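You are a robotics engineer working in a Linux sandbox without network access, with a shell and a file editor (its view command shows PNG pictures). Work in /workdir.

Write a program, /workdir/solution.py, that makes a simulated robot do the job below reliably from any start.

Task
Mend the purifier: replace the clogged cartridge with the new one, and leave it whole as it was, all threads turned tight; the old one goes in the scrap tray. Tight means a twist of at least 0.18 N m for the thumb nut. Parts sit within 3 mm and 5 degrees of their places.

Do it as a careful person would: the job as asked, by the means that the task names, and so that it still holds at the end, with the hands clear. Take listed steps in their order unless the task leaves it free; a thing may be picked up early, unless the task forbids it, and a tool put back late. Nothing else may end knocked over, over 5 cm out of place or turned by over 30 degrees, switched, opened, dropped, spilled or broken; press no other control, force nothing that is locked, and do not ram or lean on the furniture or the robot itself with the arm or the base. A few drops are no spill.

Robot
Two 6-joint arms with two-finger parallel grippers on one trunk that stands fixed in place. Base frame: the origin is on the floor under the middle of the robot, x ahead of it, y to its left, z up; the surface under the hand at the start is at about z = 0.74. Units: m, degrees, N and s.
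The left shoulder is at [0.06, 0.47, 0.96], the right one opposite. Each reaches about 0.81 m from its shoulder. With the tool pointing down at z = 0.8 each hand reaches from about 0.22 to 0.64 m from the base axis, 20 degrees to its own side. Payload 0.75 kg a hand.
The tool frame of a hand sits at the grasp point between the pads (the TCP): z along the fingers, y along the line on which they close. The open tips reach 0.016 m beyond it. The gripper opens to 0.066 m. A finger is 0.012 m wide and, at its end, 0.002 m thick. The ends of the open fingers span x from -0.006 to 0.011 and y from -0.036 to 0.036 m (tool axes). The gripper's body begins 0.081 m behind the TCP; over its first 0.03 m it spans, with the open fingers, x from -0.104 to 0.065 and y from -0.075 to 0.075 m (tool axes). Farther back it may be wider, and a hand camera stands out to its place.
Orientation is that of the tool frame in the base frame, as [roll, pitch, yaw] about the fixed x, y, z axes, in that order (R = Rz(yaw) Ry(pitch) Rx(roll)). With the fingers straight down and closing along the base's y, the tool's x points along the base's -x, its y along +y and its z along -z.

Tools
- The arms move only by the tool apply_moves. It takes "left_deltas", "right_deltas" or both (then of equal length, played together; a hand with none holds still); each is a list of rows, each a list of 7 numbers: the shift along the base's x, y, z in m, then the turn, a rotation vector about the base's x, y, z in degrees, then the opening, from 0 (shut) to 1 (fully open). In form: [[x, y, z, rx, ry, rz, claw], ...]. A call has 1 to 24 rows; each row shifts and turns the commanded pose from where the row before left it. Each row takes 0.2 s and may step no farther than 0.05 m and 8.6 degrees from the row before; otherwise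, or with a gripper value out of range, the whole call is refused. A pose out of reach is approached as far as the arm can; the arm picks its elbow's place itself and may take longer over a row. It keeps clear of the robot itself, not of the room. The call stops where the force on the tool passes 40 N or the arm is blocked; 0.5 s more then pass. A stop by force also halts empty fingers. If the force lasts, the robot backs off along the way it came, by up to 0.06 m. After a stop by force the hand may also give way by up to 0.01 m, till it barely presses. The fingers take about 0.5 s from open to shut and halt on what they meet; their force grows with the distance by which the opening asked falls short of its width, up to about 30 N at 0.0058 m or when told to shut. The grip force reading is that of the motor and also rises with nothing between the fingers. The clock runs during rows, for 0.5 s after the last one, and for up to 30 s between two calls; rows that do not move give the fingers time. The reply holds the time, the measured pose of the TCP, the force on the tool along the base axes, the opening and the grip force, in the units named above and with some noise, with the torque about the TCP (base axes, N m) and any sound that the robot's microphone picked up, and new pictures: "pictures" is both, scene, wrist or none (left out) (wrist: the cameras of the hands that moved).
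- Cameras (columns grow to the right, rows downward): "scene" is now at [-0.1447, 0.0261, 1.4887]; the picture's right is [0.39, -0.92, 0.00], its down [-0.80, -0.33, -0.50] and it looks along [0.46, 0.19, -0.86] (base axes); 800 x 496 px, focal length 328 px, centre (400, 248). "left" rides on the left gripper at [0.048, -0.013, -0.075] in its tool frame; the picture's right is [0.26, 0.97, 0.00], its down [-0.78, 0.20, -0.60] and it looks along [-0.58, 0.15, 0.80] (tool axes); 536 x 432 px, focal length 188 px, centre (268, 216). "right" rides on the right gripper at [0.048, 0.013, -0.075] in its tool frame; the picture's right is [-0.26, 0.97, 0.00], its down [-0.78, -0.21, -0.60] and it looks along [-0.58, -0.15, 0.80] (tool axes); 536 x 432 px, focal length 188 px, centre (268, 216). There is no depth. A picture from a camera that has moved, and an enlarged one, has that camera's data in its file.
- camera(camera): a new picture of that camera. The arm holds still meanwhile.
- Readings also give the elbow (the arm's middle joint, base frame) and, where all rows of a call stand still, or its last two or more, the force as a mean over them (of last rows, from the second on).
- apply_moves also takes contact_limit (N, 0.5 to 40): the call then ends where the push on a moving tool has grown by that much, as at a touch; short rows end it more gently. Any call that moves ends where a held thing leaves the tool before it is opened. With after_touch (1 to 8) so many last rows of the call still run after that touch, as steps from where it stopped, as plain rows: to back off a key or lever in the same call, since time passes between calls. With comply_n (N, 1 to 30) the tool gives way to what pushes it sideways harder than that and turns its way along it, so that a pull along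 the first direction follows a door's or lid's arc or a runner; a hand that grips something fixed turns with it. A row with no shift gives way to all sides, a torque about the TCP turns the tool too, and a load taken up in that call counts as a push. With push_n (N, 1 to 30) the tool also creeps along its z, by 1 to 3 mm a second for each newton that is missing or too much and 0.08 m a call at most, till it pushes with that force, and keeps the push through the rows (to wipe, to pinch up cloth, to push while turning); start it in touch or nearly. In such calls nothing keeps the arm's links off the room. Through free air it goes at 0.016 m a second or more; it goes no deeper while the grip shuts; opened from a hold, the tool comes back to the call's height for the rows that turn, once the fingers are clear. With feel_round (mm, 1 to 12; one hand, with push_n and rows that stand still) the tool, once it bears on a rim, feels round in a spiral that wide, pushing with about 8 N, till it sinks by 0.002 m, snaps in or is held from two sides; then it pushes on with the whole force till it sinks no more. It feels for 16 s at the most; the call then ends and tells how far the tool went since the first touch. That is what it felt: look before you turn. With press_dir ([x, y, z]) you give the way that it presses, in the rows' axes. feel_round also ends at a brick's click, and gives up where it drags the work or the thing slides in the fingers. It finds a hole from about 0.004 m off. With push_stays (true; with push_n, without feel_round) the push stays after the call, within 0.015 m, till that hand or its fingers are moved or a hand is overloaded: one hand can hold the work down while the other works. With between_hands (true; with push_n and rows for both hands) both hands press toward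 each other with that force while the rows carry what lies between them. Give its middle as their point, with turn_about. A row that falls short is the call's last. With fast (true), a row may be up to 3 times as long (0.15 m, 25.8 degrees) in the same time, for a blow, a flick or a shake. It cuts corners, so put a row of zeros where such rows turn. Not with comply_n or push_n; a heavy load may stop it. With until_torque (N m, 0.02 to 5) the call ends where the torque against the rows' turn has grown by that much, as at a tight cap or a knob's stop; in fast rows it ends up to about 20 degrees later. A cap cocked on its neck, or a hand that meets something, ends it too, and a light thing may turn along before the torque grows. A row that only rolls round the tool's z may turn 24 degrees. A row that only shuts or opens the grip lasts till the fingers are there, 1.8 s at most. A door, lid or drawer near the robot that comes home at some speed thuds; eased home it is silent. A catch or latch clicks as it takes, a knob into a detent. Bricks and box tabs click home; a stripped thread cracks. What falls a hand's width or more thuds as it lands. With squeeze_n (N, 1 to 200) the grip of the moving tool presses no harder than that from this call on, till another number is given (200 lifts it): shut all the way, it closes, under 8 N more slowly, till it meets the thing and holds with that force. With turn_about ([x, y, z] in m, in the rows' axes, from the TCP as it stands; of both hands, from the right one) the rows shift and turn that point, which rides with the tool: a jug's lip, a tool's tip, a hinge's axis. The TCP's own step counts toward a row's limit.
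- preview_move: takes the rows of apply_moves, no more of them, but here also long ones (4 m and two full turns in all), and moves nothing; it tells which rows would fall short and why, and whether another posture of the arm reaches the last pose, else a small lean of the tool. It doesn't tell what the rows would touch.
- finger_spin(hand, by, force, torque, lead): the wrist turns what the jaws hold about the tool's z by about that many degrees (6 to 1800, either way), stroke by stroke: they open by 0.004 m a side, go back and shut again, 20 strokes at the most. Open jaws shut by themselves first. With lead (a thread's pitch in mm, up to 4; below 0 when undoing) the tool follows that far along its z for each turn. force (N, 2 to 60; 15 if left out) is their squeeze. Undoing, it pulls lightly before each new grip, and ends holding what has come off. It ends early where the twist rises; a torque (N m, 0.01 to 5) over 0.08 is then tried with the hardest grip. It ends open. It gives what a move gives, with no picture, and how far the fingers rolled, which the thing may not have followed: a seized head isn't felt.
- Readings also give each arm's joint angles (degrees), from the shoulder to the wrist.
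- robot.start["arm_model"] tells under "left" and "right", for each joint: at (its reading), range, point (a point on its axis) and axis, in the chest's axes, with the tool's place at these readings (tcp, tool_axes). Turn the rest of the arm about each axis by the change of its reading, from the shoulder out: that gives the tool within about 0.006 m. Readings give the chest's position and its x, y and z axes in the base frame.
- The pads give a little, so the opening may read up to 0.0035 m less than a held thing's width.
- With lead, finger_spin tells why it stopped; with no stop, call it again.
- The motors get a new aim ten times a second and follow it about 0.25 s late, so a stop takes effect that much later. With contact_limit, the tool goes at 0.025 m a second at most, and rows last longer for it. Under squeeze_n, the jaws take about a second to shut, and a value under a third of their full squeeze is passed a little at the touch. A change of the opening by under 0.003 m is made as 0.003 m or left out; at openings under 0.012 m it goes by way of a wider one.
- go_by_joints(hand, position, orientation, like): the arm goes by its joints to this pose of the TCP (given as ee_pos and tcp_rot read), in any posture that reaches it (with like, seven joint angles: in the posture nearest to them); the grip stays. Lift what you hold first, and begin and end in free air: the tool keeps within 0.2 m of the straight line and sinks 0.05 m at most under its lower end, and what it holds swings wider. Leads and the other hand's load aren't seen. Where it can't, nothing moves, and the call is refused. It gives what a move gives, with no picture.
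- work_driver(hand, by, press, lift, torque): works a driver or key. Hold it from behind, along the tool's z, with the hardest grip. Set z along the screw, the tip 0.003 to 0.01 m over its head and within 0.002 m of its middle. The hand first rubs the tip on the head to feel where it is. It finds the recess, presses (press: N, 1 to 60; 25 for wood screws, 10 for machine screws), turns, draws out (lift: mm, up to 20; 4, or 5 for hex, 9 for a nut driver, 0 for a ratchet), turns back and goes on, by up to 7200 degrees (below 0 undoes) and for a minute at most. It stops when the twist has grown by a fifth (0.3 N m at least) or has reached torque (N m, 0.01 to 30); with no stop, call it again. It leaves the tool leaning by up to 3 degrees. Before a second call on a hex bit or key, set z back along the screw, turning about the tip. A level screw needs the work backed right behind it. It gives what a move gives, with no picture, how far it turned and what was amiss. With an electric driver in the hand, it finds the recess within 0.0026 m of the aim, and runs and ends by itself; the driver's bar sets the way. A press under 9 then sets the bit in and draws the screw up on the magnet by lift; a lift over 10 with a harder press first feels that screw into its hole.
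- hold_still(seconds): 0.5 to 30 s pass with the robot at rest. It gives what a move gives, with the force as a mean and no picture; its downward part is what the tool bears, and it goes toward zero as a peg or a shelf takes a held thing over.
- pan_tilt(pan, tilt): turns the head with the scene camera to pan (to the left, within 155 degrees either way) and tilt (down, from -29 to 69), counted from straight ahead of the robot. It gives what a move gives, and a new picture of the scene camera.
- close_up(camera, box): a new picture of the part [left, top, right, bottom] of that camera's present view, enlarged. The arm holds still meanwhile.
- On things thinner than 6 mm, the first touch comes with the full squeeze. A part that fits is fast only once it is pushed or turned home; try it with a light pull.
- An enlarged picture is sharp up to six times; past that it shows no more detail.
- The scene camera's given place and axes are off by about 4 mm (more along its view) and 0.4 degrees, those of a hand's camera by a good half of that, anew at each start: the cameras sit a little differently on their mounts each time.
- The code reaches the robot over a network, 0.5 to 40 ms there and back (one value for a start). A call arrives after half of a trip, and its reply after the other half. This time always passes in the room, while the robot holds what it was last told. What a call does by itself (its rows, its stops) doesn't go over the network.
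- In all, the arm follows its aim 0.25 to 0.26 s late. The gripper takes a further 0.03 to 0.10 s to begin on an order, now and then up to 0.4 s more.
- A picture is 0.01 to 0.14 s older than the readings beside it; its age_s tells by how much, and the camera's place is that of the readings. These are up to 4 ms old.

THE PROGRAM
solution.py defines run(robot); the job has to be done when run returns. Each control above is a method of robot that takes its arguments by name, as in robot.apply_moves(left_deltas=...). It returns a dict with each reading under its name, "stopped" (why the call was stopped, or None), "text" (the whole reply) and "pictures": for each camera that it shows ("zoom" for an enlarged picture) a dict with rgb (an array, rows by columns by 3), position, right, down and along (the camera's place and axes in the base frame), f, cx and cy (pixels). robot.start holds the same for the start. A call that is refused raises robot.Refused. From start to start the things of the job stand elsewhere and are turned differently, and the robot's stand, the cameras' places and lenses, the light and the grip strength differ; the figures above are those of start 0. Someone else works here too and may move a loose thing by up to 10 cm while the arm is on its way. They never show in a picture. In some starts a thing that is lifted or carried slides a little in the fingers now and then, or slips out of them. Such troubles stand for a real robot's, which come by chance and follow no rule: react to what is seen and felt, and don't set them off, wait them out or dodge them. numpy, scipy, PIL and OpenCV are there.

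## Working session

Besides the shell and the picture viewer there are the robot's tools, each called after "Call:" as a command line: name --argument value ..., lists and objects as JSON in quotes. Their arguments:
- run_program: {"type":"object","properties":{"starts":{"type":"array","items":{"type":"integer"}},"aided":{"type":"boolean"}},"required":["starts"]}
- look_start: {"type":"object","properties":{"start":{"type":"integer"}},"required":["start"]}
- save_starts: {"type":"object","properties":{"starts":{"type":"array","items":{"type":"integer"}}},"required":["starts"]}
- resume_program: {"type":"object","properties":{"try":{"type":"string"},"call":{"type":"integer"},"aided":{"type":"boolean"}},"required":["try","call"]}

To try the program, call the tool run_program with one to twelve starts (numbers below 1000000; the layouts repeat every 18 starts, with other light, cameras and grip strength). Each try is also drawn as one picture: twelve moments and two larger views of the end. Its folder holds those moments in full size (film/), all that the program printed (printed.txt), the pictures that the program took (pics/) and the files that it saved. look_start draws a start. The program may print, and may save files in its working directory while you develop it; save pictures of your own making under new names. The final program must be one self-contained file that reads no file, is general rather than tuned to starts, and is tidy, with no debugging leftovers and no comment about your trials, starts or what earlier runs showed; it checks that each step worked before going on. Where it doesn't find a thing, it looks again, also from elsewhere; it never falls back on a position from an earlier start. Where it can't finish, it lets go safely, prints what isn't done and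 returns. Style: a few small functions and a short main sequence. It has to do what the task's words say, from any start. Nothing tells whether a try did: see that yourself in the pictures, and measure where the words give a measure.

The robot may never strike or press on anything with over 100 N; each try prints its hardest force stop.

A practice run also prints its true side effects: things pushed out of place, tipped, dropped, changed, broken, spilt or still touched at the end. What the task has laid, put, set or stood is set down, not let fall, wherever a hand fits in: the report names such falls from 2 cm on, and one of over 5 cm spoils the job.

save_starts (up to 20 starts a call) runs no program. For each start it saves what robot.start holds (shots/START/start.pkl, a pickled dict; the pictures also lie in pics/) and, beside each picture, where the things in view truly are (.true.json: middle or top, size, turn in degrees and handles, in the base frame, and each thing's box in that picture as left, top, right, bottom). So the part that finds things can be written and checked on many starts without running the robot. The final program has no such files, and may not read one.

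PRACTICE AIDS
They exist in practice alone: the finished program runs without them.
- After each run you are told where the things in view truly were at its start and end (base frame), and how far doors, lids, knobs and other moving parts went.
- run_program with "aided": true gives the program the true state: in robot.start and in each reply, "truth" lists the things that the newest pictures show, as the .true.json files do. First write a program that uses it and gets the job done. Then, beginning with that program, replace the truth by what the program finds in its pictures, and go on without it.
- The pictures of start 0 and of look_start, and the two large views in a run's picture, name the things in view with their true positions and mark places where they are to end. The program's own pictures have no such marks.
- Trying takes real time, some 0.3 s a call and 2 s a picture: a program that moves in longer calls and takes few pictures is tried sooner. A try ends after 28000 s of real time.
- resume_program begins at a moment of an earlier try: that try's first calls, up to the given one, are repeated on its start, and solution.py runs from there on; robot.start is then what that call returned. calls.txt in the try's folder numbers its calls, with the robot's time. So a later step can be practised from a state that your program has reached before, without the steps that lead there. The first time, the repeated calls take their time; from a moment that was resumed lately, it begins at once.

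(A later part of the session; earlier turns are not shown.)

```bash
cd /workdir; cat part2.py
```

```text
class View:
    """A hand camera's picture, with the camera's calibrated place."""

    def __init__(self, arm, picture):
        self.arm, self.read, self.width, self.rgb = arm, arm.read, arm.width, picture["rgb"]
        self.f, self.centre = picture["f"], np.array([picture["cx"], picture["cy"]]) - 0.5
        self.place()
        self.find_edges()

    def find_edges(self):
        self.log = np.log(cv2.GaussianBlur(self.rgb.astype(np.float32), (0, 0), 1.0) + 15)
        self.slopes = [cv2.Sobel(self.log, -1, *order) / 8 for order in ((1, 0), (0, 1))]

    def coarse(self, X, size):
        """This view, shrunk so that a pixel spans at least this size at X."""
        shrink, view = min((X - self.eye) @ self.axes[:, 2] / self.f / size, 1.0), copy.copy(self)
        view.rgb = cv2.resize(self.rgb, None, fx=max(shrink, 0.05), fy=max(shrink, 0.05), interpolation=cv2.INTER_AREA)
        view.f, view.centre = self.f * shrink, (self.centre + 0.5) * shrink - 0.5
        view.find_edges()
        return view

    def place(self):
        self.tcp, self.tool = self.arm.fk(self.read + self.arm.offsets)[:2]
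        self.eye, self.axes = self.tcp + self.tool @ self.arm.eye, self.tool @ self.arm.eye_axes

    def pixel(self, X):
        seen = (X - self.eye) @ self.axes
        return seen[..., :2] / np.maximum(seen[..., 2:], 1e-3) * self.f + self.centre

    def sample(self, image, uv):
        uv = uv.astype(np.float32)
        return cv2.remap(image, uv[..., 0], uv[..., 1], cv2.INTER_LINEAR)

    def edge(self, uv, normal):
        """Colour change across an edge, for rows of pixels with one normal to a row."""
        gx, gy = (self.sample(slope, uv) for slope in self.slopes)
        return np.linalg.norm(gx * normal[:, None, :1] + gy * normal[:, None, 1:], axis=-1)

    def shows(self, X):
        """Which points lie in the picture and not behind a finger."""
        uv = self.pixel(X)
        shown = np.all((uv > 3) & (uv < np.array(self.rgb.shape[1::-1]) - 4), axis=-1)
        for side in (1, -1):
            start, end = (((P - self.tcp) @ self.tool) * [1, side, 1] - [0, self.width / 2, 0] for P in (X, self.eye))
            a, b = (P @ FINGER_PLANES[:, :3].T + FINGER_PLANES[:, 3] - 0.0008 for P in (start, end))
            share = a / (a - b + 1e-12)
            enter = np.where(a > b, share, 0).max(-1).clip(0)
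            leave = np.where(a < b, share, 1).min(-1)
            shown &= enter >= leave
        return shown


FINGER = np.array([(8.7, 0, 16), (-1, 0, 16), (8.7, 2.6, 16), (-1, 2.6, 16), (-26, 6, -50), (-26, 30, -50),
                   (22, 6, -45), (22, 29, -45), (33, 6, -55), (33, 30, -55), (-26, 6, -74), (22, 6, -72),
                   (-26, 34, -74), (22, 34, -72)]) / 1000
FINGER_PLANES = ConvexHull(FINGER).equations


class Shape:
    """A round thing: solid cylinders (radius, foot, top) and the rims (radius, height) that show as edges."""

    def __init__(self, solids, rims, sides=()):
        self.solids, self.rims, self.sides = (
            np.reshape(rows, (-1, size)) / 1000 for rows, size in ((solids, 3), (rims, 2), (sides, 3)))

    def under(self, other, height):
        """This shape with another one set on it at that height."""
        return Shape(*(1000 * np.r_[mine, its + height * (np.arange(its.shape[1]) > 0)] for mine, its in
                       ((self.solids, other.solids), (self.rims, other.rims), (self.sides, other.sides))))

    def hides(self, P, eye):
        d = eye - P
        hidden = np.zeros(len(P), bool)
        for radius, foot, top in self.solids:
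            t0, t1 = np.sort([(foot + 2e-4 - P[:, 2]) / d[:, 2], (top - 2e-4 - P[:, 2]) / d[:, 2]], 0).clip(0, 1)
            t = np.clip(-(P * d)[:, :2].sum(1) / (d * d)[:, :2].sum(1), t0, t1)
            hidden |= (t1 > t0) & (np.linalg.norm((P + t[:, None] * d)[:, :2], axis=1) < radius - 2e-4)
        return hidden

    def outline(self, eye):
        """Points and directions of the edges that show from this eye, in the thing's own axes."""
        P, T = [], []
        for radius, height in self.rims:
            a = np.linspace(0, 2 * np.pi, int(24 + radius * 2500), endpoint=False)
            P.append(np.c_[radius * np.cos(a), radius * np.sin(a), 0 * a + height])
            T.append(np.c_[-np.sin(a), np.cos(a), 0 * a])
        for radius, foot, top in self.sides:
            z = np.arange(foot + 0.001, top, 0.003)
            for a in heading_of(eye) + np.array([1, -1]) * np.arccos(min(1, radius / np.hypot(*eye[:2]))):
                P.append(np.c_[0 * z + radius * np.cos(a), 0 * z + radius * np.sin(a), z])
                T.append(np.tile(UP, (len(z), 1)))
        P, T = np.concatenate(P), np.concatenate(T)
        keep = ~self.hides(P, eye)
        return P[keep], T[keep]


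def trace(view, shape, p, R, cover=None):
    """The shape's visible edge points at this pose, their pixels and their normals in the picture."""
    P, T = shape.outline((view.eye - p) @ R)
    X, T = P @ R.T + p, T @ R.T
    keep = view.shows(X)
    if cover:
        keep &= ~cover[0].hides((X - cover[1]) @ cover[2], (view.eye - cover[1]) @ cover[2])
    return with_normals(view, X[keep], T[keep])


def with_normals(view, X, T):
    uv = view.pixel(X)
    along = unit(view.pixel(X + 1e-4 * T) - uv + 1e-12)
    return X, uv, np.c_[-along[:, 1], along[:, 0]]


def pixel_rates(view, X, uv, normal, moves):
    """How fast each edge point crosses its edge in the picture under each of these moves."""
    return np.stack([((view.pixel(X + 1e-5 * move) - uv) * normal).sum(1) / 1e-5 for move in moves], 1)


def best_shifts(view, X, normal, plane, reach):
    """Scores and shifts along the two axes of this plane that lay these edge points best on real edges."""
    pixels = reach * view.f / ((X.mean(0) - view.eye) @ view.axes[:, 2])
    steps = np.linspace(-reach, reach, 2 * int(min(abs(pixels), 20)) + 3)
    shifts = np.stack(np.meshgrid(steps, steps), -1).reshape(-1, 2) @ plane.T
    strength = view.edge(view.pixel(X[::2, None] + shifts), normal[::2])
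    score = (strength / (strength + 0.04)).mean(0).reshape(len(steps), -1)
    score = (score * (score == ndimage.maximum_filter(score, 5))).ravel()
    return [(score[peak], shifts[peak]) for peak in np.argsort(-score)[:3]]


def edge_offsets(view, uv, normal, spread):
    """How far the nearest real edge lies from each point, and how much to trust it."""
    steps = np.arange(-2.5 * spread - 1, 2.5 * spread + 1.1, 0.5)
    strength = view.edge(uv[:, None] + steps[:, None] * normal[:, None], normal)
    a, b, c = strength[:, :-2], strength[:, 1:-1], strength[:, 2:]
    peak = (b > a) & (b >= c)
    offset = np.where(peak, steps[1:-1] + 0.25 * (a - c) / np.minimum(a - 2 * b + c, -1e-9), 0)
    weight = peak * b ** 2 / (b ** 2 + 0.03 ** 2) * np.exp(-0.5 * (offset / spread) ** 2)
    weight /= np.maximum(weight.sum(1, keepdims=True), 1)
    return (weight * offset).sum(1) / (weight.sum(1) + 1e-9), weight.sum(1)


def refine(view, shape, pose, guess, slack, spreads, cover=None):
    """Pull a pose onto the picture's edges; slack is how far its place and tilt may be from the guess."""
    p, R = pose
    for spread in spreads:
        X, uv, normal = trace(view, shape, p, R, cover)
        if len(X) < 20:
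            return 0.0, *guess
        offset, weight = edge_offsets(view, uv, normal, spread)
        J = pixel_rates(view, X, uv, normal, list(np.eye(3)) + [np.cross(axis, X - p) for axis in R.T[:2]])
        gone = np.r_[p - guess[0], (rotvec(R @ guess[1].T) @ R)[:2]]
        A = J.T * weight / spread ** 2 * min(1, 60 / len(X))
        step = np.linalg.solve(A @ J + np.diag(slack ** -2.0), A @ offset - gone / slack ** 2)
        p, R = p + step[:3], turn(R[:, :2] @ step[3:]) @ R
    return weight.mean(), p, R


def spaced(extent, gap):
    """Evenly spaced values from minus to plus this extent, or just zero if it is small against the gap."""
    count = round(extent / gap)
    return np.arange(-count, count + 1) * extent / max(count, 1)


def fit(view, shape, p, R=np.eye(3), reach=0.01, depth=0.003, tilt=0.001, cover=None):
    """Quality, foot point and axes of a shape that stands within reach of this pose and about at its level."""
    frame = np.eye(3) if view.tool[2, 2] < -0.7 else view.tool
    radius, height = shape.rims.mean(0)
    middle, level = p + R[:, 2] * height, frame[:, 2]
    coarse, fine = view.coarse(middle, max(0.001, reach / 30)), view.coarse(middle, 0.00025)
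    slack, drop = np.r_[0.03 + (depth - 0.03) * np.abs(level), tilt * np.ones(2)], (middle - view.eye) @ level
    starts, fits = [(1.0, p, R)], []
    for zoom, *leans in itertools.product(1 + spaced(depth / abs(drop), 0.0018 / radius),
                                          *(spaced(extent, 0.002 / height) for extent in slack[3:])):
        axes = turn(R[:, :2] @ leans) @ R
        foot = view.eye + (middle - view.eye) * zoom - axes[:, 2] * height
        X, _, normal = trace(coarse, shape, foot, axes, cover)
        if len(X) >= 20:
            starts += [(score, foot + way, axes) for score, way in best_shifts(coarse, X, normal, frame[:, :2], reach)]
    for _, *start in sorted(starts, key=lambda start: -start[0])[:5 + len(starts) // 8]:
        start = refine(coarse, shape, start, (p, R), slack, (2, 2, 1.5, 1, 1, 0.7), cover)[1:]
        fits.append(refine(fine, shape, start, (p, R), slack, (3, 2, 1.5, 1, 1), cover))
    return best([(0.0, p, R)] + fits)


def fit_fingers(view, eye):
    """Quality, place and axes of the camera on the hand that lay the open fingertips' outlines on the picture."""
    lines = [((8.7, 0, 16), (-9.6, 0, 0)), ((-0.9, 0, 16), (-7.8, 2.1, -22)), ((8.7, 2.6, 16), (4.5, 9.3, -22))]
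    share, skew = np.linspace(0.08, 0.92, 14)[:, None], np.zeros(3)
    P = np.concatenate([((a + share * d) / 1000 + [0, view.width / 2, 0]) * [1, s, 1] for s in (1, -1) for a, d in lines])
    T = np.repeat([unit(np.multiply(d, [1, s, 1])) for s in (1, -1) for _, d in lines], len(share), 0)
    for spread in (0, 8, 6, 4, 3, 2, 1.5, 1, 1):
        R = view.tool @ turn(-skew)
        X, uv, normal = with_normals(view, (P - eye) @ R.T + view.eye, T @ R.T)
        if spread:
            offset, weight = edge_offsets(view, uv, normal, spread)
            weight = weight * view.edge((uv + offset[:, None] * normal)[:, None], normal)[:, 0].clip(0, 0.1) * 10
        else:
            way = best_shifts(view, X, normal, view.axes[:, :2], 0.009)[0][1]
            offset, weight = ((view.pixel(X + way) - uv) * normal).sum(1), np.ones(len(X))
        J = -pixel_rates(view, X, uv, normal, list(R.T) + [np.cross(axis, X - view.eye) for axis in R.T])
        stiff = np.repeat([1e5, (400 * (spread or 100)) ** 2], 3)
        step = np.linalg.solve(J.T * weight @ J + np.diag(stiff), J.T * weight @ offset - stiff * np.r_[0, 0, 0, skew])
        eye, skew = eye + step[:3], skew + step[3:]
    return weight.mean(), eye, turn(skew) @ view.tool.T @ view.axes


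def calibrate_camera(arm):
    """Find how the camera sits on the hand, with another ground behind the fingers if need be."""
    for p in [arm.pose[0]] + [np.array([0.3, y * arm.sign, 1.06]) for y in (0.2, 0.42)]:
        arm.travel(p, tool_axes(0))
        view = arm.look(p - 0.008 * UP, 0.033)
        quality, *mount = best(fit_fingers(view, arm.eye + arm.eye_axes[:, 2] * depth)
                               for depth in np.linspace(-0.012, 0.012, 9))
        if quality > 0.82:
            arm.eye, arm.eye_axes = mount
            return
    raise Trouble(f"the {arm.side} camera does not show the fingertips clearly")


def calibrate_joints(arm, sights):
    """Find the joint offsets under which all these sights show one upright purifier on the table."""
    seen = [(view.read, (p + 0.13 * R[:, 2] - view.tcp) @ view.tool, R[:, 2] @ view.tool) for view, p, R in sights]

    def misfit(x):
        errors = [x[:6] / np.radians([1.0, 1.0, 1.0, 3.0, 3.0, 2.0]), [(x[8] - TABLE) / 0.003]]
        for read, top, axis in seen:
            p, R = arm.fk(read + x[:6])[:2]
            errors += [(p + R @ top - x[6:] - 0.13 * UP) / 0.0004, (R @ axis)[:2] / 0.002]
        return np.concatenate(errors)

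    x = least_squares(misfit, np.r_[arm.offsets, sights[0][1]], loss="soft_l1", x_scale=0.01).x
    arm.offsets = x[:6]
    for view, _, _ in sights:
        view.place()
    return x[6:]


CLOSED = [(62, 0, 18.3), (58.3, 0, 22), (29, 22, 130.5), (27.5, 130, 132), (14, 137, 147)]
FOOT = Shape(CLOSED, [(62, 18.3), (58.3, 22)])
HEAD = Shape(CLOSED, [(29, 122), (29, 130.5), (4.1, 147)], [(29, 122, 130.5)])
WHOLE = FOOT.under(HEAD, 0)
ARC = np.linspace(0, np.pi, 17)
SPOUT = np.r_[[(14.5, 46, z) for z in range(30, 105, 10)],
              np.c_[43.5 - 29 * np.cos(ARC), 46 + 0 * ARC, 111 + 26.5 * np.sin(ARC)]] / 1000


def fit_whole(view, near):
    """The closed purifier as seen through a camera whose tilt is not known yet."""
    foot, axes = fit(view, FOOT, near, reach=0.06, depth=0.02, tilt=0.05)[1:]
    head = fit(view, HEAD, foot, axes, reach=0.015, depth=0.01)[1] + 0.13 * axes[:, 2]
    pose = foot, align(UP, head - foot)
    return refine(view, WHOLE, pose, pose, np.array([0.02, 0.02, 0.02, 0.1, 0.1]), (5, 4, 3, 3, 2, 2, 1.5, 1, 1, 1))


def find_spout(views, foot):
    """The spout's path from the purifier's foot: the turn at which edges run along it rather than across."""
    def score(path):
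        X, T, total = path + foot, unit(np.gradient(path, axis=0)), 0.0
        for view in views:
            keep = view.shows(X) & ~WHOLE.hides(path, view.eye - foot)
            if keep.any():
                _, uv, normal = with_normals(view, X[keep], T[keep])
                half = 0.004 * view.f / ((X[keep] - view.eye) @ view.axes[:, 2:])
                band = uv[:, None] + normal[:, None] * (half * np.linspace(-1, 1, 13))[..., None]
                along = (view.edge(band, normal) - view.edge(band, normal[:, ::-1] * [1, -1])).mean(1)
                total += (along / (np.abs(along) + 0.05)).sum()
        return total

    return max((SPOUT @ turn(UP * yaw).T for yaw in np.radians(np.arange(0, 360, 3))), key=score)


CELL = 0.005
GRID = np.stack(np.meshgrid(np.arange(0.15, 0.7, CELL), np.arange(-0.6, 0.6, CELL), [TABLE], indexing="ij"), -1)[:, :, 0]


def cell_at(point):
    return tuple(np.round((point - GRID[0, 0])[:2] / CELL).astype(int))


def from_above(view, height=0.0):
    """Which cells show at this height, and how much redder, bluer and lighter than the table they are."""
    X = GRID + UP * height
    shown = view.shows(X)
    red, green, blue = np.moveaxis(view.sample(view.log, view.pixel(X)), -1, 0)
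    tint = np.stack([red - green, blue - green, green])
    if not shown.any():
        return shown, *tint
    wood = shown & (tint[1] <= np.percentile(tint[1][shown], 45))
    return shown, *(tint - np.median(tint[:, wood], axis=1)[:, None, None])


def blur(values, shown, size):
    total, weight = (ndimage.gaussian_filter(1.0 * field, size / CELL) for field in (values * shown, shown))
    return total / (weight + 1e-3)


def patches(view, radius, height):
    """Points of the table over which something of about this size stands out, the clearest first."""
    shown, red, blue, light = from_above(view, height)
    odd = ((np.abs(blue) > 0.14) | (light < -0.7)) & (red < 0.25)
    score = (blur(odd, shown, 0.5 * radius) - blur(odd, shown, 1.5 * radius)) * shown
    peaks = (score == ndimage.maximum_filter(score, 7)) & (score > 0.2)
    return GRID[peaks][np.argsort(-score[peaks])]


def room_on_table(views):
    """For each cell, how far the bare table reaches around it."""
    bare = np.zeros(GRID.shape[:2], bool)
    for view in views:
        shown, red, blue, light = from_above(view)
        bare |= shown & (blur(red, shown, 0.005) < 0.05) & (np.abs(blur(blue, shown, 0.004)) < 0.12) & (light > -0.6)
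    return ndimage.distance_transform_edt(np.pad(ndimage.binary_opening(bare), 1))[1:-1, 1:-1] * CELL


def tray_middle(view):
    """The middle of the red tray's floor, and how much of the tray shows around it."""
    shown, red, _, _ = from_above(view, 0.02)
    inside = ndimage.distance_transform_edt(ndimage.binary_closing(shown & (red > 0.25))) * CELL
    cell = np.unravel_index(ndimage.gaussian_filter(inside, 2).argmax(), inside.shape)
    return GRID[cell] + UP * 0.004, inside[cell]
```

```bash
cd /workdir; sed -n 1,420p part3.py
```

```text
BASE = Shape(CLOSED[:2] + [(35, 22, 30), (4, 30, 142)], 1000 * FOOT.rims)
NUT = Shape([(8.5, 0, 5), (13.5, 5, 15)], [(13.7, 14), (12.9, 15), (4.25, 15), (13.7, 4.5), (8.5, 0)],
            [(13.9, 5, 14), (8.5, 0, 4.5)])
NECK = 0.0045
UPTURNED_NUT = Shape([(13.5, 5, 15)], [(13.7, 14), (12.9, 15), (5.25, 15 + 1000 * NECK), (13.7, 4.5)], [(13.9, 5, 14)])
HOUSING = Shape([(29, 0, 108.5), (27.5, 108, 110)], [(29, 100), (29, 108.5), (27.5, 110), (4.75, 110), (29, 0)],
                [(29, 0, 108.5)])
LID = Shape(1000 * HOUSING.solids, [(29, 100), (29, 108.5), (27.5, 110)], [(29, 100, 108.5)])
BLOCK = Shape([(20, 0, 22)], [(20, 22), (20, 0), (4.75, 20.5), (6.4, 22)], [(20, 0, 22)])
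RING = Shape([(17, 0, 8)], [(17, 8), (17, 0), (5.8, 8)])
CARTRIDGE = Shape([(20, 0, 6), (19, 6, 54), (20, 54, 60)],
                  [(20, 60), (20, 54), (20, 6), (20, 0), (6.4, 60), (6.4, 0)], [(19.5, 6, 54)])
LOOKOUTS = [(0.31, 0.10, 0.0), (0.36, 0.22, 0.2), (0.33, 0.34, 0.0), (0.40, 0.40, 0.1), (0.28, 0.22, -0.1)]
TRUNK = [(0.0, 0.0, 0.215, 0.87), (-2.0, 0.0, 2.19, 0.81)]
MEETING = np.array([0.31, 0.0, 1.03])
NUDGES = [0.0007 * np.sqrt(k) * np.array([np.cos(2.4 * k), np.sin(2.4 * k), 0]) for k in range(16)]
TIPPING = np.radians([-32, 43])
SEEN = 0.42
SEEN_KNURLED = 0.35
FOUND = 0.6
STROKE = 158
PULL = 7.0
TIGHT = 0.3
LEAD = 0.00125 * 2 * STROKE / 360


class Part:
    """A part: its height on the purifier, the height at which the pads take it, and where it is now."""

    def __init__(self, name, shape, seat, hold, pad_x=0.003):
        self.name, self.shape, self.seat, self.hold = name, shape, seat, hold
        self.radius, _, self.height = shape.solids.max(0)
        self.width, self.opening = 2 * self.radius, min(2 * self.radius + 0.016, OPEN)
        self.pad, self.small = np.array([pad_x, 0.0, 0.010]), shape in (NUT, RING, BLOCK)
        self.foot, self.axes, self.upturned, self.spot = None, np.eye(3), False, None
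        self.in_hand, self.lean, self.lift, self.sink = None, 0.0, 0.0, 0.0

    @property
    def middle(self):
        return self.foot + self.axes[:, 2] * self.height / 2

    @property
    def lying(self):
        return abs(self.axes[2, 2]) < 0.5

    @property
    def stands(self):
        return not self.lying and not self.upturned

    @property
    def heading(self):
        return heading_of(self.axes[:, 2])

    @property
    def ground(self):
        """The level of what it rests on."""
        return self.middle[2] - self.radius if self.lying else self.foot[2] + NECK * self.upturned

    def tcp(self, R):
        """Where the tool goes to take it, with the fingertips clear of the ground."""
        p = self.foot + self.axes[:, 2] * self.hold - R @ self.pad
        return p + UP * (max(0.0, self.ground + 0.0027 - (p + FINGER[:2] @ R.T)[:, 2].min()) - self.sink)

    def hides(self, point, eye):
        return self.shape.hides(np.array([point - self.foot]) @ self.axes, (eye - self.foot) @ self.axes)[0]

    def flip(self):
        self.foot, self.axes = self.foot + self.axes[:, 2] * self.height, self.axes * [1, -1, -1]

    def ride(self, arm):
        """Take the pose that the hand gives it."""
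        p, R = arm.pose
        self.foot, self.axes = p + R @ self.in_hand[0], R @ self.in_hand[1]

    @property
    def across(self):
        return abs(self.in_hand[1][2, 2]) < 0.5

    def sit_in(self, arm):
        p, R = arm.pose
        self.in_hand = (self.foot - p) @ R, R.T @ self.axes


class Bench:
    """What is known of the table and the things on it."""

    def __init__(self, robot):
        self.robot, self.arms = robot, [Arm(robot, "left"), Arm(robot, "right")]
        self.body = Part("purifier", FOOT, 0.0, 0.0)
        self.nut = Part("thumb nut", NUT, 0.132, 0.0125, pad_x=0.0015)
        self.housing = Part("housing with its lid", HOUSING, 0.022, 0.084)
        self.block = Part("carbon block", BLOCK, 0.098, 0.0115)
        self.ring = Part("centring ring", RING, 0.090, 0.004)
        self.old = Part("clogged cartridge", CARTRIDGE, 0.030, 0.045)
        self.new = Part("new cartridge", CARTRIDGE, 0.030, 0.045)
        self.stack = [self.old, self.ring, self.block, self.housing, self.nut]
        self.loose = []
        self.worker = self.spout = self.room = self.tray = None
        self.lean = 0.0

    def nearest_arm(self, p):
        return min(self.arms, key=lambda arm: np.linalg.norm(p - arm.points[1]))

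    def other(self, arm):
        return self.arms[arm is self.arms[0]]

    def holder(self, part):
        return next((arm for arm in self.arms if arm.load is part), None)

    def lean_for(self, part):
        """How far the working hand leans with this part; the nut is turned about the hand's own axis."""
        return self.lean * (part is not self.nut)

    def place_stack(self):
        for part in self.stack:
            part.foot, part.axes = self.body.foot + UP * (part.seat + part.lift), np.eye(3)

    def shape(self):
        """The purifier with the parts that are on it now; those that have play on the rod only hide its edges."""
        shape = BASE
        for part in self.stack:
            solid = Shape([1000 * np.array([part.radius, 0, part.height + 0.01 * (part is self.nut)])], [])
            shape = shape.under(HOUSING if part is self.housing else solid, part.seat)
        return shape

    def obstacles(self):
        """Upright cylinders as x, y, radius and top."""
        rows = TRUNK + [(*self.body.foot[:2], radius, TABLE + top) for radius, _, top in self.shape().solids]
        rows += [(x, y, 0.008, z + 0.005) for x, y, z in self.spout[8::2] + self.body.foot]
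        rows += [(*part.middle[:2], part.radius + 0.015 * part.lying, part.foot[2] + part.height) for part in self.loose]
        return np.array(rows)


def hand_points(opening):
    """Points on the fingers and in the gripper's body, in tool axes."""
    finger = np.concatenate([np.linspace(FINGER[a], FINGER[b], 7) for a, b in ((2, 9), (3, 5), (0, 8), (1, 4), (5, 9))])
    finger = finger + [0, opening / 2, 0]
    body = [point for count, levels in ((11, [-0.078]), (5, [-0.11, -0.14, -0.17, -0.2])) for point in
            itertools.product(np.linspace(-0.104, 0.065, count), np.linspace(-0.075, 0.075, count), levels)]
    return np.r_[finger, finger * [1, -1, 1], body]


def margins(bench, arm, part, point, R, rise):
    """For each of these tool axes, the room and the reach that are left with the pads at this point."""
    p, things = point - R @ part.pad, bench.obstacles()
    things = things[np.linalg.norm(things[:, :2] - point[:2], axis=1) > 0.02]
    X = (hand_points(part.opening) @ R.transpose(0, 2, 1) + p[:, None])[:, :, None]
    clear = np.maximum(np.linalg.norm(X[..., :2] - things[:, :2], axis=-1) - things[:, 2], X[..., 2] - things[:, 3])
    spare = np.minimum(arm.spare_reach(p, R), arm.spare_reach(p + UP * rise, R))
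    return np.minimum(clear.min((1, 2)), spare + 0.01).clip(max=0.025)


def posture(bench, arm, part, point, lean, rise=0.06, headings=None, ask=False):
    """The margin and the tool axes of the best way to bring the pads to this point and lift them from it.

    For several leans at one heading, the hand leans sideways: that keeps the wrist from going straight.
    With ask, a way that passes close to the robot's stand has to be cleared by a preview.
    """
    if headings is None:
        turns = [-90, -75, 75, 90] if np.ndim(lean) else np.arange(-135, 136, 15)
        headings = arm.bearing(point) + np.radians(turns)
    R = np.array([[tool_axes(heading, each) for heading in headings] for each in np.atleast_1d(lean)])
    awkward = np.abs((headings - arm.bearing(point) + np.pi) % (2 * np.pi) - np.pi)
    margin = np.min([margins(bench, arm, part, point, axes, rise) for axes in R], 0) - 0.003 * awkward - (awkward > 2.6)
    for room, axes in sorted(zip(margin, R[0]), key=lambda way: -way[0])[:8]:
        if not (ask and point[0] < 0.27 and arm.meets_body(point - axes @ part.pad, axes)):
            return room, axes
    return -1.0, R[0, margin.argmax()]


def rod_posture(bench, part, lean):
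    point = bench.body.foot + UP * (part.seat + part.hold)
    return posture(bench, bench.worker, part, point, lean, ROD + 0.01 - part.seat)


def free_spot(bench, arm, part, lean, booked=()):
    """The place on the bare table where this hand has the most room for this part."""
    choice = (-1.0, None)
    others = [(other, other.middle) for other in bench.loose] + [(other, other.spot) for other in booked]
    for spot, room in zip(GRID[::2, ::2].reshape(-1, 3), bench.room[::2, ::2].ravel()):
        limits = [0.025, room - part.radius - 0.015, spot[0] - 0.225, 0.25 * (0.60 - spot[0]),
                  np.linalg.norm(spot - arm.points[1]) - 0.31]
        penalty = 0.02 * np.linalg.norm(spot - arm.points[1]) + 0.04 * max(0.0, 0.32 - spot[0])
        for other, place in others:
            gap = np.linalg.norm((spot - place)[:2]) - part.radius - other.radius
            limits.append(gap - (0.055 if {part, other} == {bench.housing, bench.block} else 0.02))
            penalty += 0.05 * max(0.0, 0.14 - gap) * (bench.housing in (part, other))
        if min(limits) - penalty > max(choice[0], -0.035):
            margin = min(*limits, posture(bench, arm, part, spot + UP * part.hold, lean, 0.165)[0])
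            choice = best([choice, (margin - penalty, spot)])
    if choice[0] < -0.035:
        raise Trouble(f"there is no room for the {part.name}")
    return choice[1]


def wide_views(bench, arm, near=None, count=len(LOOKOUTS)):
    """Pictures of the table from one place after another, the first from over this point."""
    poses = [(np.array([x, y * arm.sign, 1.06]), tool_axes(0, lean)) for x, y, lean in LOOKOUTS[:count]]
    if near is not None:
        R = tool_axes(arm.bearing(near))
        poses.insert(0, (arm.within_reach(np.r_[near[:2], 1.05] + 0.02 * R[:, 0], R), R))
    for p, R in poses:
        arm.travel(p, R)
        yield arm.look()


def lies(bench, part, point):
    """The poses in which a part may rest over this point of the table, each with the slack of its level and tilt."""
    yield point + UP * 0.006, np.eye(3), *((0.02, 0.05) if part is bench.body else (0.008, 0.003))
    if part is bench.ring:
        yield point + UP * bench.block.height, np.eye(3), 0.005, 0.003
    if part.shape is CARTRIDGE or part.small and bench.room[cell_at(point)] > 0:
        for heading in np.radians(np.arange(0, 360 if part is bench.nut else 180, 30)):
            axis = np.array([np.cos(heading), np.sin(heading), 0])
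            foot = point + UP * part.radius - axis * part.height / 2
            yield foot, np.c_[UP, np.cross(axis, UP), axis], 0.005, (0.2, 0.003)


def on_its_head(view, nut):
    """An upturned nut looks like an upright one sunk by its neck; it is told by its hole, which opens higher up."""
    view = view.coarse(nut.foot, 0.00025)
    holes = [trace(view, Shape([], 1000 * shape.rims[2]), nut.foot, nut.axes) for shape in (NUT, UPTURNED_NUT)]
    top, neck = (best_shifts(view, X, normal, np.eye(3)[:, :2], 0.001)[0][0] for X, _, normal in holes)
    return neck > top - 0.15


def examine(bench, view, part, point):
    """Quality, foot and axes of each way that the part may rest there; a fit that is much hidden counts less."""
    cover = None if part is bench.body else (bench.shape(), bench.body.foot, np.eye(3))
    for p, R, depth, tilt in lies(bench, part, point):
        quality, p, R = fit(view, part.shape, p, R, 0.025, depth, tilt, cover)
        shown = len(trace(view, part.shape, p, R, cover)[0]) / len(part.shape.outline((view.eye - p) @ R)[0])
        yield quality * min(1.0, shown / 0.7), p, R


def sightings(bench, part):
    """Search the table with one hand's camera and then the other's: each view and pose that look like the part."""
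    last = part.foot
    first = bench.arms[0] if last is None else bench.nearest_arm(last)
    known = [other for other in [bench.body] + bench.loose if other is not part and other.foot is not None
             and {part, other} != {bench.ring, bench.block}]
    for arm in (first, bench.other(first)):
        bench.other(arm).withdraw()
        for view in wide_views(bench, arm, last):
            points = [point for point in patches(view, part.radius, min(part.height / 2, 0.03))
                      if all(np.linalg.norm((point - other.middle)[:2]) > other.radius + 0.01 for other in known)]
            for point, close in [(point, arm.look(point + UP * 0.03, part.radius + 0.04)) for point in points[:4]]:
                quality, foot, axes = best(examine(bench, close, part, point))
                middle = foot + axes[:, 2] * part.height / 2
                if quality > FOUND - 0.05 * part.small and not any(other.hides(middle, close.eye) for other in known):
                    yield close, foot, axes


def find(bench, part):
    """Take the first sighting of a part; one of a small part has to stand a second look from nearer by."""
    last = part.foot, part.axes
    for view, part.foot, part.axes in sightings(bench, part):
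        if not part.small:
            return
        part.upturned = part is bench.nut and not part.lying and on_its_head(view, part)
        part.foot = part.foot + UP * max(0.0, TABLE - part.ground)
        R = tool_axes(view.arm.bearing(part.foot))
        view.arm.travel(view.arm.within_reach(np.r_[part.foot[:2], TABLE + 0.19] + 0.02 * R[:, 0], R), R)
        if see(view.arm, part, 0.008):
            return
    part.foot, part.axes = last
    raise Trouble(f"the {part.name} is nowhere to be seen")


def find_tray(bench):
    for arm in bench.arms[::-1]:
        for view in wide_views(bench, arm, bench.tray):
            middle, inside = tray_middle(view)
            if inside > 0.045:
                bench.tray = middle
                return arm.withdraw()
        arm.withdraw()
    raise Trouble("the scrap tray is nowhere to be seen")


def calibrate(bench, arm):
    """Look at the closed purifier from four sides and fit the arm's joint offsets to what shows."""
    foot, views = bench.body.foot, []
    bench.other(arm).withdraw()
    for back, side, height in ((0.07, 0.0, 0.27), (0.04, 0.6, 0.22), (0.04, -0.6, 0.22), (0.03, 0.0, 0.2)):
        R = tool_axes(arm.bearing(foot) + side)
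        p = arm.within_reach(foot + UP * height + (back + 0.02) * R[:, 0], R)
        arm.travel(p, R)
        arm.play([[0, 0, 0, 0, 0, 0, arm.claw]])
        views.append(arm.look([foot + UP * 0.02, foot + UP * 0.13], 0.07))
        sights = [(view, *fit_whole(view, foot)) for view in views]
        sights = [(view, p, R) for view, quality, p, R in sights if quality > FOUND]
        if sights:
            foot = calibrate_joints(arm, sights)
        for view in views:
            view.place()
    if len(sights) < 2:
        raise Trouble("the purifier does not show clearly")
    return foot, views


def reconcile(arms, feet):
    """Turn each arm's reckoning about its first joint till both put the purifier at the same place."""
    levers = np.array([np.cross(arm.axes[0], foot - arm.points[0]) for arm, foot in zip(arms, feet)])
    turns = np.linalg.solve(levers[:, :2].T * [1, -1], (feet[1] - feet[0])[:2])
    for arm, angle in zip(arms, turns):
        arm.offsets[0] += angle
    return feet[1] + levers[1] * turns[1]


def survey(bench):
    """Calibrate both arms on the purifier, then find the free table, the tray and the new cartridge."""
    for arm in sorted(bench.arms, key=lambda arm: -arm.sign * arm.pose[0][1]):
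        arm.withdraw()
    for arm in bench.arms:
        calibrate_camera(arm)
    find(bench, bench.body)
    bench.worker = bench.nearest_arm(bench.body.foot)
    arms = bench.other(bench.worker), bench.worker
    feet, views = zip(*(calibrate(bench, arm) for arm in arms))
    bench.spout = find_spout(views[1], feet[1])
    bench.body.foot = reconcile(arms, feet)
    leans = np.radians([0, 6, 12, 18, 24])
    bench.lean = max(leans, key=lambda lean: min(rod_posture(bench, bench.housing, lean)[0], 0.012) - 0.001 * lean)
    bench.room = room_on_table(list(wide_views(bench, bench.worker, count=3)))
    bench.worker.withdraw()
    find_tray(bench)
    find(bench, bench.new)
    bench.loose = [bench.new]


def see_purifier(bench, reach=0.008):
    """Correct the purifier's place at the height of the rod's tip; it slides easily."""
    arm, body, cover = bench.worker, bench.body, None
    if arm.load:
        arm.load.ride(arm)
        cover = arm.load.shape, arm.load.foot, arm.load.axes
    view = arm.look([body.foot + UP * 0.02, body.foot + UP * 0.08], 0.06)
    quality, foot, axes = fit(view, bench.shape(), body.foot, reach=reach, depth=0.002, tilt=0.004, cover=cover)
    if quality < SEEN:
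        raise Trouble("the purifier is not where it was")
    body.foot = foot + (axes[:, 2] - UP) * 0.13
    bench.place_stack()


def see(arm, part, reach, depth=0.003, tilt=0.003, least=SEEN, shape=None):
    """Correct a part's pose from a new picture; false if it is not there."""
    view = arm.look([part.foot, part.foot + part.axes[:, 2] * part.height], part.radius + reach)
    shape = shape or (UPTURNED_NUT if part.upturned else part.shape)
    quality, foot, axes = fit(view, shape, part.foot, part.axes, reach, depth, tilt)
    if quality > least:
        part.foot, part.axes = foot, axes
    return quality > least


def see_held(arm):
    """Measure how the load sits between the fingers; it may have slid."""
    part = arm.load
    part.ride(arm)
    if see(arm, part, 0.006, 0.004, 0.03 if part.height > 0.04 else 0.005) or see(arm, part, 0.012, 0.012, 0.12, FOUND):
        part.sit_in(arm)


def shut_on(arm, part):
    """Shut the free fingers and make sure by their gap that they hold this part; else aim higher or lower next."""
    if arm.support < TOUCH:
        arm.grip(0)
    if not -0.0045 < arm.width - part.width < 0.002:
        part.sink += 0.001 * np.sign(part.width - arm.width)
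        raise Trouble(f"the fingers missed the {part.name}")


def take(bench, arm, part):
    shut_on(arm, part)
    part.sit_in(arm)
    part.in_hand[0][1] = -part.in_hand[1][1, 2] * part.hold
    arm.load = part
    for group in (bench.stack, bench.loose):
        if part in group:
            group.remove(part)


def let_go(arm):
    part, arm.load = arm.load, None
    part.ride(arm)
    arm.release(part.opening)


def grasp_posture(bench, arm, part):
    if part in bench.stack:
        part.lean = bench.lean
        return rod_posture(bench, part, part.lean)[1]
    if not part.lying:
        part.lean = bench.lean_for(part) * (arm is bench.worker)
        return posture(bench, arm, part, part.foot + UP * part.hold, part.lean, ask=True)[1]
    part.lean = 0.0
    R = posture(bench, arm, part, part.middle, 0.0, headings=part.heading + np.array([0, np.pi]), ask=True)[1]
    if R[:, 0] @ part.axes[:, 2] > 0:
        part.flip()
    return R


def pick(bench, arm, part, approach=grasp_posture):
    """Come down on a part, looking at it on the way, take it and lift it clear."""
    on_rod = part in bench.stack
    bench.place_stack()
    bench.other(arm).withdraw()
    arm.grip(part.opening)
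    for above, reach in ((0.10, 0.025), (0.032, 0.006)):
        R = approach(bench, arm, part)
        arm.travel(arm.within_reach(part.tcp(R) + UP * above, R), R)
        if on_rod:
            see_purifier(bench, reach)
        elif not see(arm, part, reach, tilt=(0.1, 0.003) if part.lying else 0.003,
                     least=SEEN_KNURLED if part is bench.nut else SEEN):
            raise Trouble(f"the {part.name} is not where it was")
    R = approach(bench, arm, part) if part.lying else R
    for above in (0.016, 0.004, 0.0):
```

```bash
cd /workdir; sed -n '421,$p' part3.py
```

```text
        arm.go(part.tcp(R) + UP * above, R, step=0.006)
    arm.trim(part.tcp(R), np.zeros(3), level=True)
    if arm.support > TOUCH and part.small and not on_rod:
        arm.move(arm.pose[0] + UP * 0.0015, R, touch=True)
    take(bench, arm, part)
    rise = ROD + 0.01 - part.seat if on_rod else 0.03
    arm.go(arm.pose[0] + UP * rise, R, step=0.008, touch=True)


def hand_over(bench, giver):
    """Pass a cartridge to the other hand, which takes it by the free end."""
    part, taker = giver.load, bench.other(giver)
    toward = np.array([0.0, giver.sign, 0.0])
    taker.withdraw()
    taker.grip(OPEN)
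    sideways = [tool_axes(-arm.sign * np.pi / 2, np.pi / 2) @ turn(UP * arm.sign * roll)
                for arm, roll in ((giver, -np.pi / 2), (taker, np.pi))]
    R = tool_axes(giver.sign * np.pi / 2) if part.across else sideways[0]
    R = align(R @ part.in_hand[1][:, 2], toward) @ R
    giver.travel(MEETING - toward * part.height / 2 - R @ part.in_hand[0], R)
    part.ride(giver)
    part.flip()
    for back, reach, depth in ((0.11, 0.04, 0.03), (0.06, 0.008, 0.005), (0.032, 0.005, 0.003)):
        R = align(sideways[1][:, 2], -part.axes[:, 2]) @ sideways[1]
        taker.go(part.tcp(R) - back * R[:, 2], R)
        if not see(taker, part, reach, depth, 0.05):
            raise Trouble(f"the {taker.side} hand does not see the {part.name} that it is to take")
    for back in (0.016, 0.0):
        taker.go(part.tcp(R) - back * R[:, 2], R, step=0.006)
    take(bench, taker, part)
    giver.load, part.lean = None, 0.0
    giver.grip(OPEN)
    p, R = giver.pose
    giver.go(p - 0.07 * R[:, 2], R, step=0.012)
    giver.withdraw()


def pass_to(bench, arm, part):
    """Hand a cartridge over till this hand has it by one end."""
    while bench.holder(part) is not arm or part.across:
        hand_over(bench, bench.holder(part))


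def upright(part, R):
    """These tool axes, turned so that the held part stands straight."""
    return align(R @ part.in_hand[1][:, 2], UP) @ R


def lower(arm, foot, R, beyond):
    """Let the load down in short steps till something bears it; how far above this point its foot is then."""
    goal, z = foot - R @ arm.load.in_hand[0], arm.pose[0][2]
    while z > goal[2] - beyond and arm.support < TOUCH:
        z -= 0.0025 if arm.support < 0.6 * TOUCH else 0.001
        if not arm.move(np.r_[goal[:2], z], R, touch=True):
            break
    return arm.pose[0][2] - goal[2]


def leave(bench, arm):
    """Let go of the load on the table and lift the hand from it."""
    bench.loose.append(arm.load)
    let_go(arm)
    arm.go(arm.pose[0] + UP * 0.045, arm.pose[1], step=0.01)


def set_down(bench, arm, spot):
    """Stand the load on this spot, let go, and look that it stands."""
    part = arm.load
    R = posture(bench, arm, part, spot + UP * part.hold, part.lean)[1]
    arm.travel(spot + UP * 0.04 - R @ part.in_hand[0], R)
    see_held(arm)
    R = upright(part, R)
    arm.go(spot + UP * 0.011 - R @ part.in_hand[0], R, step=0.007)
    arm.trim(spot, part.in_hand[0])
    lower(arm, spot, R, 0.016)
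    leave(bench, arm)
    part.axes = np.eye(3)
    if not see(arm, part, 0.008):
        raise Trouble(f"the {part.name} does not stand where it was put")


def lay(bench, arm, spot, R):
    """Put the load down on this spot with the hand at these axes, whichever way up that leaves it."""
    part = arm.load
    foot = spot - R @ part.in_hand[1][:, 2] * part.height / 2
    arm.travel(foot + UP * (np.hypot(part.radius, part.height / 2) + 0.02) - R @ part.in_hand[0], R)
    lower(arm, foot, R, 0.005)
    leave(bench, arm)


def fetch_ways(bench, arm, part):
    """The margin, tool axes and lean for taking a stray part, leaning as little as the things around it allow."""
    headings = part.heading + np.array([0, np.pi]) if part.lying else None
    ways = [(*posture(bench, arm, part, part.middle, lean, headings=headings, ask=True), lean)
            for lean in np.radians(range(-24, 25, 8))]
    return max(ways, key=lambda way: min(way[0], 0.01) - 0.001 * abs(way[2]))


def fetch_posture(bench, arm, part):
    margin, R, part.lean = fetch_ways(bench, arm, part)
    if margin < -0.02:
        raise Trouble(f"no hand fits in where the {part.name} lies")
    return R


def make_way(bench, part):
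    """Set aside each tall thing that stands so close to a part that the hand does not fit in."""
    for other in (bench.housing, bench.new):
        near = other in bench.loose and np.linalg.norm((other.middle - part.middle)[:2]) < 0.13
        if near and fetch_ways(bench, bench.worker, part)[0] < 0.002:
            other.spot = free_spot(bench, bench.worker, other, bench.lean)
            persist(bench, other, partial(carry, bench, other, park))


def tip_posture(heading, bench, arm, part):
    """Tool axes for taking a part so that leaning the other way turns it a quarter toward standing."""
    part.lean = TIPPING[1]
    return tool_axes(part.heading if part.lying else heading, TIPPING[0])


def stand_up(bench, part):
    """Fetch a small part that lies wrong or hemmed in to the free table, and tip it there till it stands."""
    arm, approach = bench.worker, fetch_posture
    if not arm.load:
        make_way(bench, part)
    point = part.foot + UP * part.hold
    if part.stands and (arm.load or posture(bench, arm, part, point, bench.lean_for(part), ask=True)[0] > -0.003):
        return
    spot = free_spot(bench, arm, part, TIPPING)
    heading = heading_of(-posture(bench, arm, part, spot + UP * part.hold, TIPPING)[1][:, 0])
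    for _ in range(6):
        if not arm.load:
            pick(bench, arm, part, approach)
        backward = part.across and part.in_hand[1][0, 2] > 0
        lay(bench, arm, spot, tool_axes(heading + np.pi * backward, part.lean))
        find(bench, part)
        if part.stands:
            return
        if part is not bench.nut and np.cos(part.heading - heading) < 0:
            part.flip()
        in_line = not part.lying or np.cos(part.heading - heading) > 0.9
        approach = partial(tip_posture, heading) if in_line and np.linalg.norm(part.middle - spot) < 0.04 else fetch_posture
    raise Trouble(f"the {part.name} does not come to stand")


def park(bench, part):
    set_down(bench, bench.worker, bench.block.foot + UP * bench.block.height if part is bench.ring else part.spot)


def book_spots(bench):
    booked = []
    for part in (bench.block, bench.housing, bench.nut):
        part.spot = free_spot(bench, bench.worker, part, bench.lean_for(part), booked)
        booked.append(part)


def make_ready(bench, part):
    """Stand a cartridge that lies on its side, or that is out of reach, before the working hand."""
    if not bench.holder(part):
        reach = posture(bench, bench.worker, part, part.foot + UP * part.hold, bench.lean)[0]
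        if part in bench.stack or reach > 0 and not part.lying:
            return
        pick(bench, bench.nearest_arm(part.foot), part)
    pass_to(bench, bench.worker, part)
    set_down(bench, bench.worker, free_spot(bench, bench.worker, part, 0.0))


def scrap(bench, part):
    """Stand the old cartridge in the tray, with whichever hand reaches there."""
    arm = bench.nearest_arm(bench.tray)
    pass_to(bench, arm, part)
    for view in wide_views(bench, arm, bench.tray + 0.06 * unit((bench.tray - arm.points[1]) * [1, 1, 0])):
        middle, inside = tray_middle(view)
        if inside > 0.04:
            bench.tray = middle
            set_down(bench, arm, middle)
            return arm.withdraw()
    raise Trouble("the scrap tray is nowhere to be seen")


def over_rod(bench, R, stages):
    """Bring the load's hole over the rod, down through these heights of its foot; the tool axes for it."""
    arm, part = bench.worker, bench.worker.load
    arm.travel(arm.within_reach(bench.body.foot + UP * (ROD + 0.025) - R @ part.in_hand[0], R), R)
    see_held(arm)
    R = upright(part, R)
    for height, reach in zip(stages, (0.025, 0.004, 0.004)):
        see_purifier(bench, reach)
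        arm.go(bench.body.foot + UP * height - R @ part.in_hand[0], R, step=0.006)
    return R


def slide_on(bench, R, entry):
    """Lower the load to its seat; where it catches, lift it a little and try beside that place."""
    arm, part, gap = bench.worker, bench.worker.load, 1.0
    for nudge in NUDGES:
        seat, axis = bench.body.foot + UP * part.seat + nudge, UP
        if gap > entry - part.seat - 0.004:
            arm.trim(seat, part.in_hand[0] + part.in_hand[1][:, 2] * (ROD - entry))
        elif part is bench.housing and gap < 0.012:
            axis = UP - nudge / part.height
        elif part is bench.new and gap < part.height:
            seat, axis = seat - nudge, UP + 0.5 * nudge / part.height
        gap = lower(arm, seat, align(UP, axis) @ R, 0.012)
        if gap < (0.0055 if part is bench.housing else 0.015):
            return
        arm.move(arm.pose[0] + UP * 0.005, R, touch=True)
        see_held(arm)
        see_purifier(bench)
        R = upright(part, R)
    raise Trouble(f"the {part.name} does not go down the rod")


def is_seated(bench, part):
    """Look from over the rod whether a part sits at its place; of the housing, the loose lid tells that."""
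    arm = bench.worker
    R = rod_posture(bench, part, bench.lean)[1]
    arm.travel(arm.within_reach(bench.body.foot + UP * (ROD + 0.03) - R @ part.pad, R), R)
    see_purifier(bench, 0.025)
    seat, demands = part.foot[2], {"least": 0.48, "shape": LID} if part is bench.housing else {}
    return see(arm, part, 0.004, **demands) and part.foot[2] < seat + 0.004


def thread(bench, part):
    """Put the held part back on the rod, and look that it sits at its place."""
    arm = bench.worker
    entry = ROD - 0.094 * (part is bench.housing)
    R = over_rod(bench, rod_posture(bench, part, part.lean)[1], (ROD + 0.014, entry + 0.012, entry + 0.006))
    slide_on(bench, R, entry)
    let_go(arm)
    bench.stack.append(part)
    arm.go(arm.pose[0] + UP * max(0.03, TABLE + ROD + 0.025 - arm.pose[0][2]), R, step=0.012)
    if not is_seated(bench, part):
        raise Trouble(f"the {part.name} does not sit at its place")


def hover_over_nut(bench):
    arm, nut = bench.worker, bench.nut
    R = tool_axes(arm.bearing(nut.foot))
    bench.other(arm).withdraw()
    arm.grip(nut.opening)
    arm.travel(arm.within_reach(nut.tcp(R) + UP * 0.05, R), R)
    see_purifier(bench, 0.025)
    arm.go(nut.tcp(R) + UP * 0.014, R, step=0.008)
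    arm.go(nut.tcp(R), R, step=0.006)


def grip_nut(bench, twist):
    """Roll the open hand to this twist, close it on the nut and bear down, so that the purifier stays put."""
    arm, nut = bench.worker, bench.nut
    bench.place_stack()
    if arm.adrift or np.linalg.norm(nut.tcp(arm.pose[1]) - arm.pose[0]) > 0.01:
        hover_over_nut(bench)
    arm.roll(twist - arm.twist)
    see_purifier(bench)
    expected = nut.foot
    if not see(arm, nut, 0.004, least=SEEN_KNURLED):
        raise Trouble("the thumb nut does not show on the rod")
    nut.foot, nut.axes = (nut.foot + expected) / 2, np.eye(3)
    nut.lift = nut.foot[2] - bench.body.foot[2] - nut.seat
    R = tool_axes(arm.bearing(nut.foot) + np.radians(twist))
    if np.linalg.norm(nut.tcp(R) - arm.pose[0]) + 0.15 * np.hypot(*arm.pose[1][:2, 2]) > 0.005:
        arm.move(nut.tcp(R), R)
    arm.trim(nut.tcp(R), np.zeros(3), level=True)
    shut_on(arm, nut)
    nut.sit_in(arm)
    arm.move(arm.pose[0] - UP * 0.006, arm.pose[1], touch=True)


def comes_away(arm):
    """Pull lightly on what the fingers hold: true if it follows, else the hand eases back."""
    p, R = arm.pose
    for rise in np.arange(0.001, 0.03, 0.0015):
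        arm.move(p + UP * rise, R, touch=True)
        if arm.support < -PULL:
            arm.move(p, R, touch=True)
            return False
        if arm.pose[0][2] > p[2] + 0.0055:
            break
    return True


def unscrew(bench):
    """Turn the nut off, stroke by stroke, till it follows a light pull."""
    arm, nut = bench.worker, bench.nut
    for _ in range(16):
        grip_nut(bench, -STROKE)
        arm.roll(2 * STROKE)
        nut.lift += LEAD
        if nut.lift > 0.0055 and comes_away(arm) and arm.width > nut.width - 0.006:
            arm.load = nut
            return bench.stack.remove(nut)
        arm.release(nut.opening)
    raise Trouble("the thumb nut does not come off")


def start_nut(bench, nut):
    """Set the held nut on the rod's tip and turn it till its thread holds against a light pull."""
    arm = bench.worker
    for nudge in NUDGES[:10:2]:
        R = over_rod(bench, tool_axes(arm.bearing(bench.body.foot) + np.radians(STROKE)), (ROD + 0.012, ROD + 0.005))
        if abs(nut.in_hand[0][0]) > 0.0045:
            break
        arm.trim(bench.body.foot + nudge, nut.in_hand[0])
        lower(arm, bench.body.foot + UP * ROD + nudge, R, 0.012)
        arm.roll(-STROKE - arm.twist, step=12)
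        if not comes_away(arm):
            let_go(arm)
            nut.lift = 0.007
            return bench.stack.append(nut)
    park(bench, nut)
    raise Trouble("the thumb nut does not take the thread as it is held")


def tighten(bench):
    """Run the nut down, slowly near its seat, and turn on till the wrist reads well over the twist asked."""
    arm, nut = bench.worker, bench.nut
    if nut not in bench.stack:
        carry(bench, nut, start_nut)
    for _ in range(16):
        grip_nut(bench, STROKE)
        stopped = not arm.roll(-STROKE - arm.twist, step=3 if nut.lift < 0.0035 else 15, until_torque=0.2)
        for _ in range(10):
            if arm.torque > TIGHT or not stopped and arm.torque < 0.12:
                break
            arm.roll(-1.5)
        tight = arm.torque > TIGHT
        nut.lift -= LEAD * (not stopped)
        arm.release(nut.opening)
        if tight and nut.lift > 0.005:
            raise Trouble("the thumb nut jams above its seat")
        if tight:
            return
    raise Trouble("the thumb nut does not get tight")


def carry(bench, part, deliver):
    """Take a part from wherever it is now, unless a hand has it already, and deliver it."""
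    if deliver is thread and part in bench.stack and is_seated(bench, part):
        return
    if part is bench.nut and part in bench.stack:
        unscrew(bench)
    if part is bench.new:
        make_ready(bench, part)
    if not bench.holder(part):
        pick(bench, bench.nearest_arm(part.foot) if part is bench.old and part in bench.loose else bench.worker, part)
    deliver(bench, part)


def back_off(bench, arm):
    """After a mishap: note where a lost load must have gone, and get the hand clear."""
    if arm.lost_load:
        part = arm.load
        let_go(arm)
        on_rod = np.linalg.norm((part.foot - bench.body.foot)[:2]) < 0.008 and part.foot[2] < TABLE + ROD + 0.012
        (bench.stack if on_rod else bench.loose).append(part)
        part.foot, part.axes = np.r_[part.foot[:2], TABLE], np.eye(3)
    if not arm.load and arm.claw < 0.5:
        arm.grip(max(0.045, arm.width + 0.012))
    p, R = arm.pose
    if p[2] < 1.0 and R[2, 2] < -0.7:
        arm.move(p + UP * 0.05, R, step=0.012, touch=True)
    elif R[2, 2] > -0.7 and not arm.load:
        arm.move(p - 0.05 * R[:, 2], R, step=0.012, touch=True)


def persist(bench, part, step):
    """Run a step; after a mishap, look for its part again and start the step anew."""
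    for attempt in range(7):
        try:
            if attempt:
                for arm in bench.arms:
                    back_off(bench, arm)
                if part in bench.loose:
                    find(bench, part)
                elif attempt > 1 and bench.worker:
                    find(bench, bench.body)
                if attempt > 2 and part in bench.stack and not is_seated(bench, part):
                    bench.stack.remove(part)
                    bench.loose.append(part)
                    find(bench, part)
                if part and part.small and part not in bench.stack:
                    stand_up(bench, part)
            return step()
        except (Trouble, bench.robot.Refused) as trouble:
            print("Mishap:", trouble)
    raise Trouble("the mishaps go on")


def clear_hands(bench):
    """Stand whatever a hand still holds on the table, and take both hands away."""
    for arm in bench.arms:
        try:
            if arm.load:
                back_off(bench, arm)
            if arm.load:
                spot = free_spot(bench, arm, arm.load, arm.load.lean)
                lay(bench, arm, spot, posture(bench, arm, arm.load, spot + UP * arm.load.hold, arm.load.lean)[1])
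        except (Trouble, bench.robot.Refused) as trouble:
            print("Mishap:", trouble)
        try:
            back_off(bench, arm)
            arm.withdraw()
        except (Trouble, bench.robot.Refused) as trouble:
            print("Mishap:", trouble)


def steps(bench):
    """The job as a list of steps: what each is, the part that it concerns, and how it is done."""
    def moving(words, parts, deliver):
        return [(words.format(part.name), part, partial(carry, bench, part, deliver)) for part in parts]

    return [("look the table over", None, partial(survey, bench)),
            ("stand the new cartridge ready", bench.new, partial(make_ready, bench, bench.new)),
            ("find room for the parts", None, partial(book_spots, bench)),
            *moving("take the {} off", (bench.nut, bench.housing, bench.block, bench.ring), park),
            *moving("put the {} in the scrap tray", (bench.old,), scrap),
            *moving("put the {} on", (bench.new, bench.ring, bench.block, bench.housing), thread),
            *moving("start the {} on its thread", (bench.nut,), start_nut),
            ("turn the thumb nut tight", bench.nut, partial(tighten, bench))]


def run(robot):
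    bench = Bench(robot)
    todo = steps(bench)
    try:
        while todo:
            persist(bench, *todo[0][1:])
            todo.pop(0)
    except Trouble:
        print("Not done:", "; ".join(step[0] for step in todo))
    clear_hands(bench)
```

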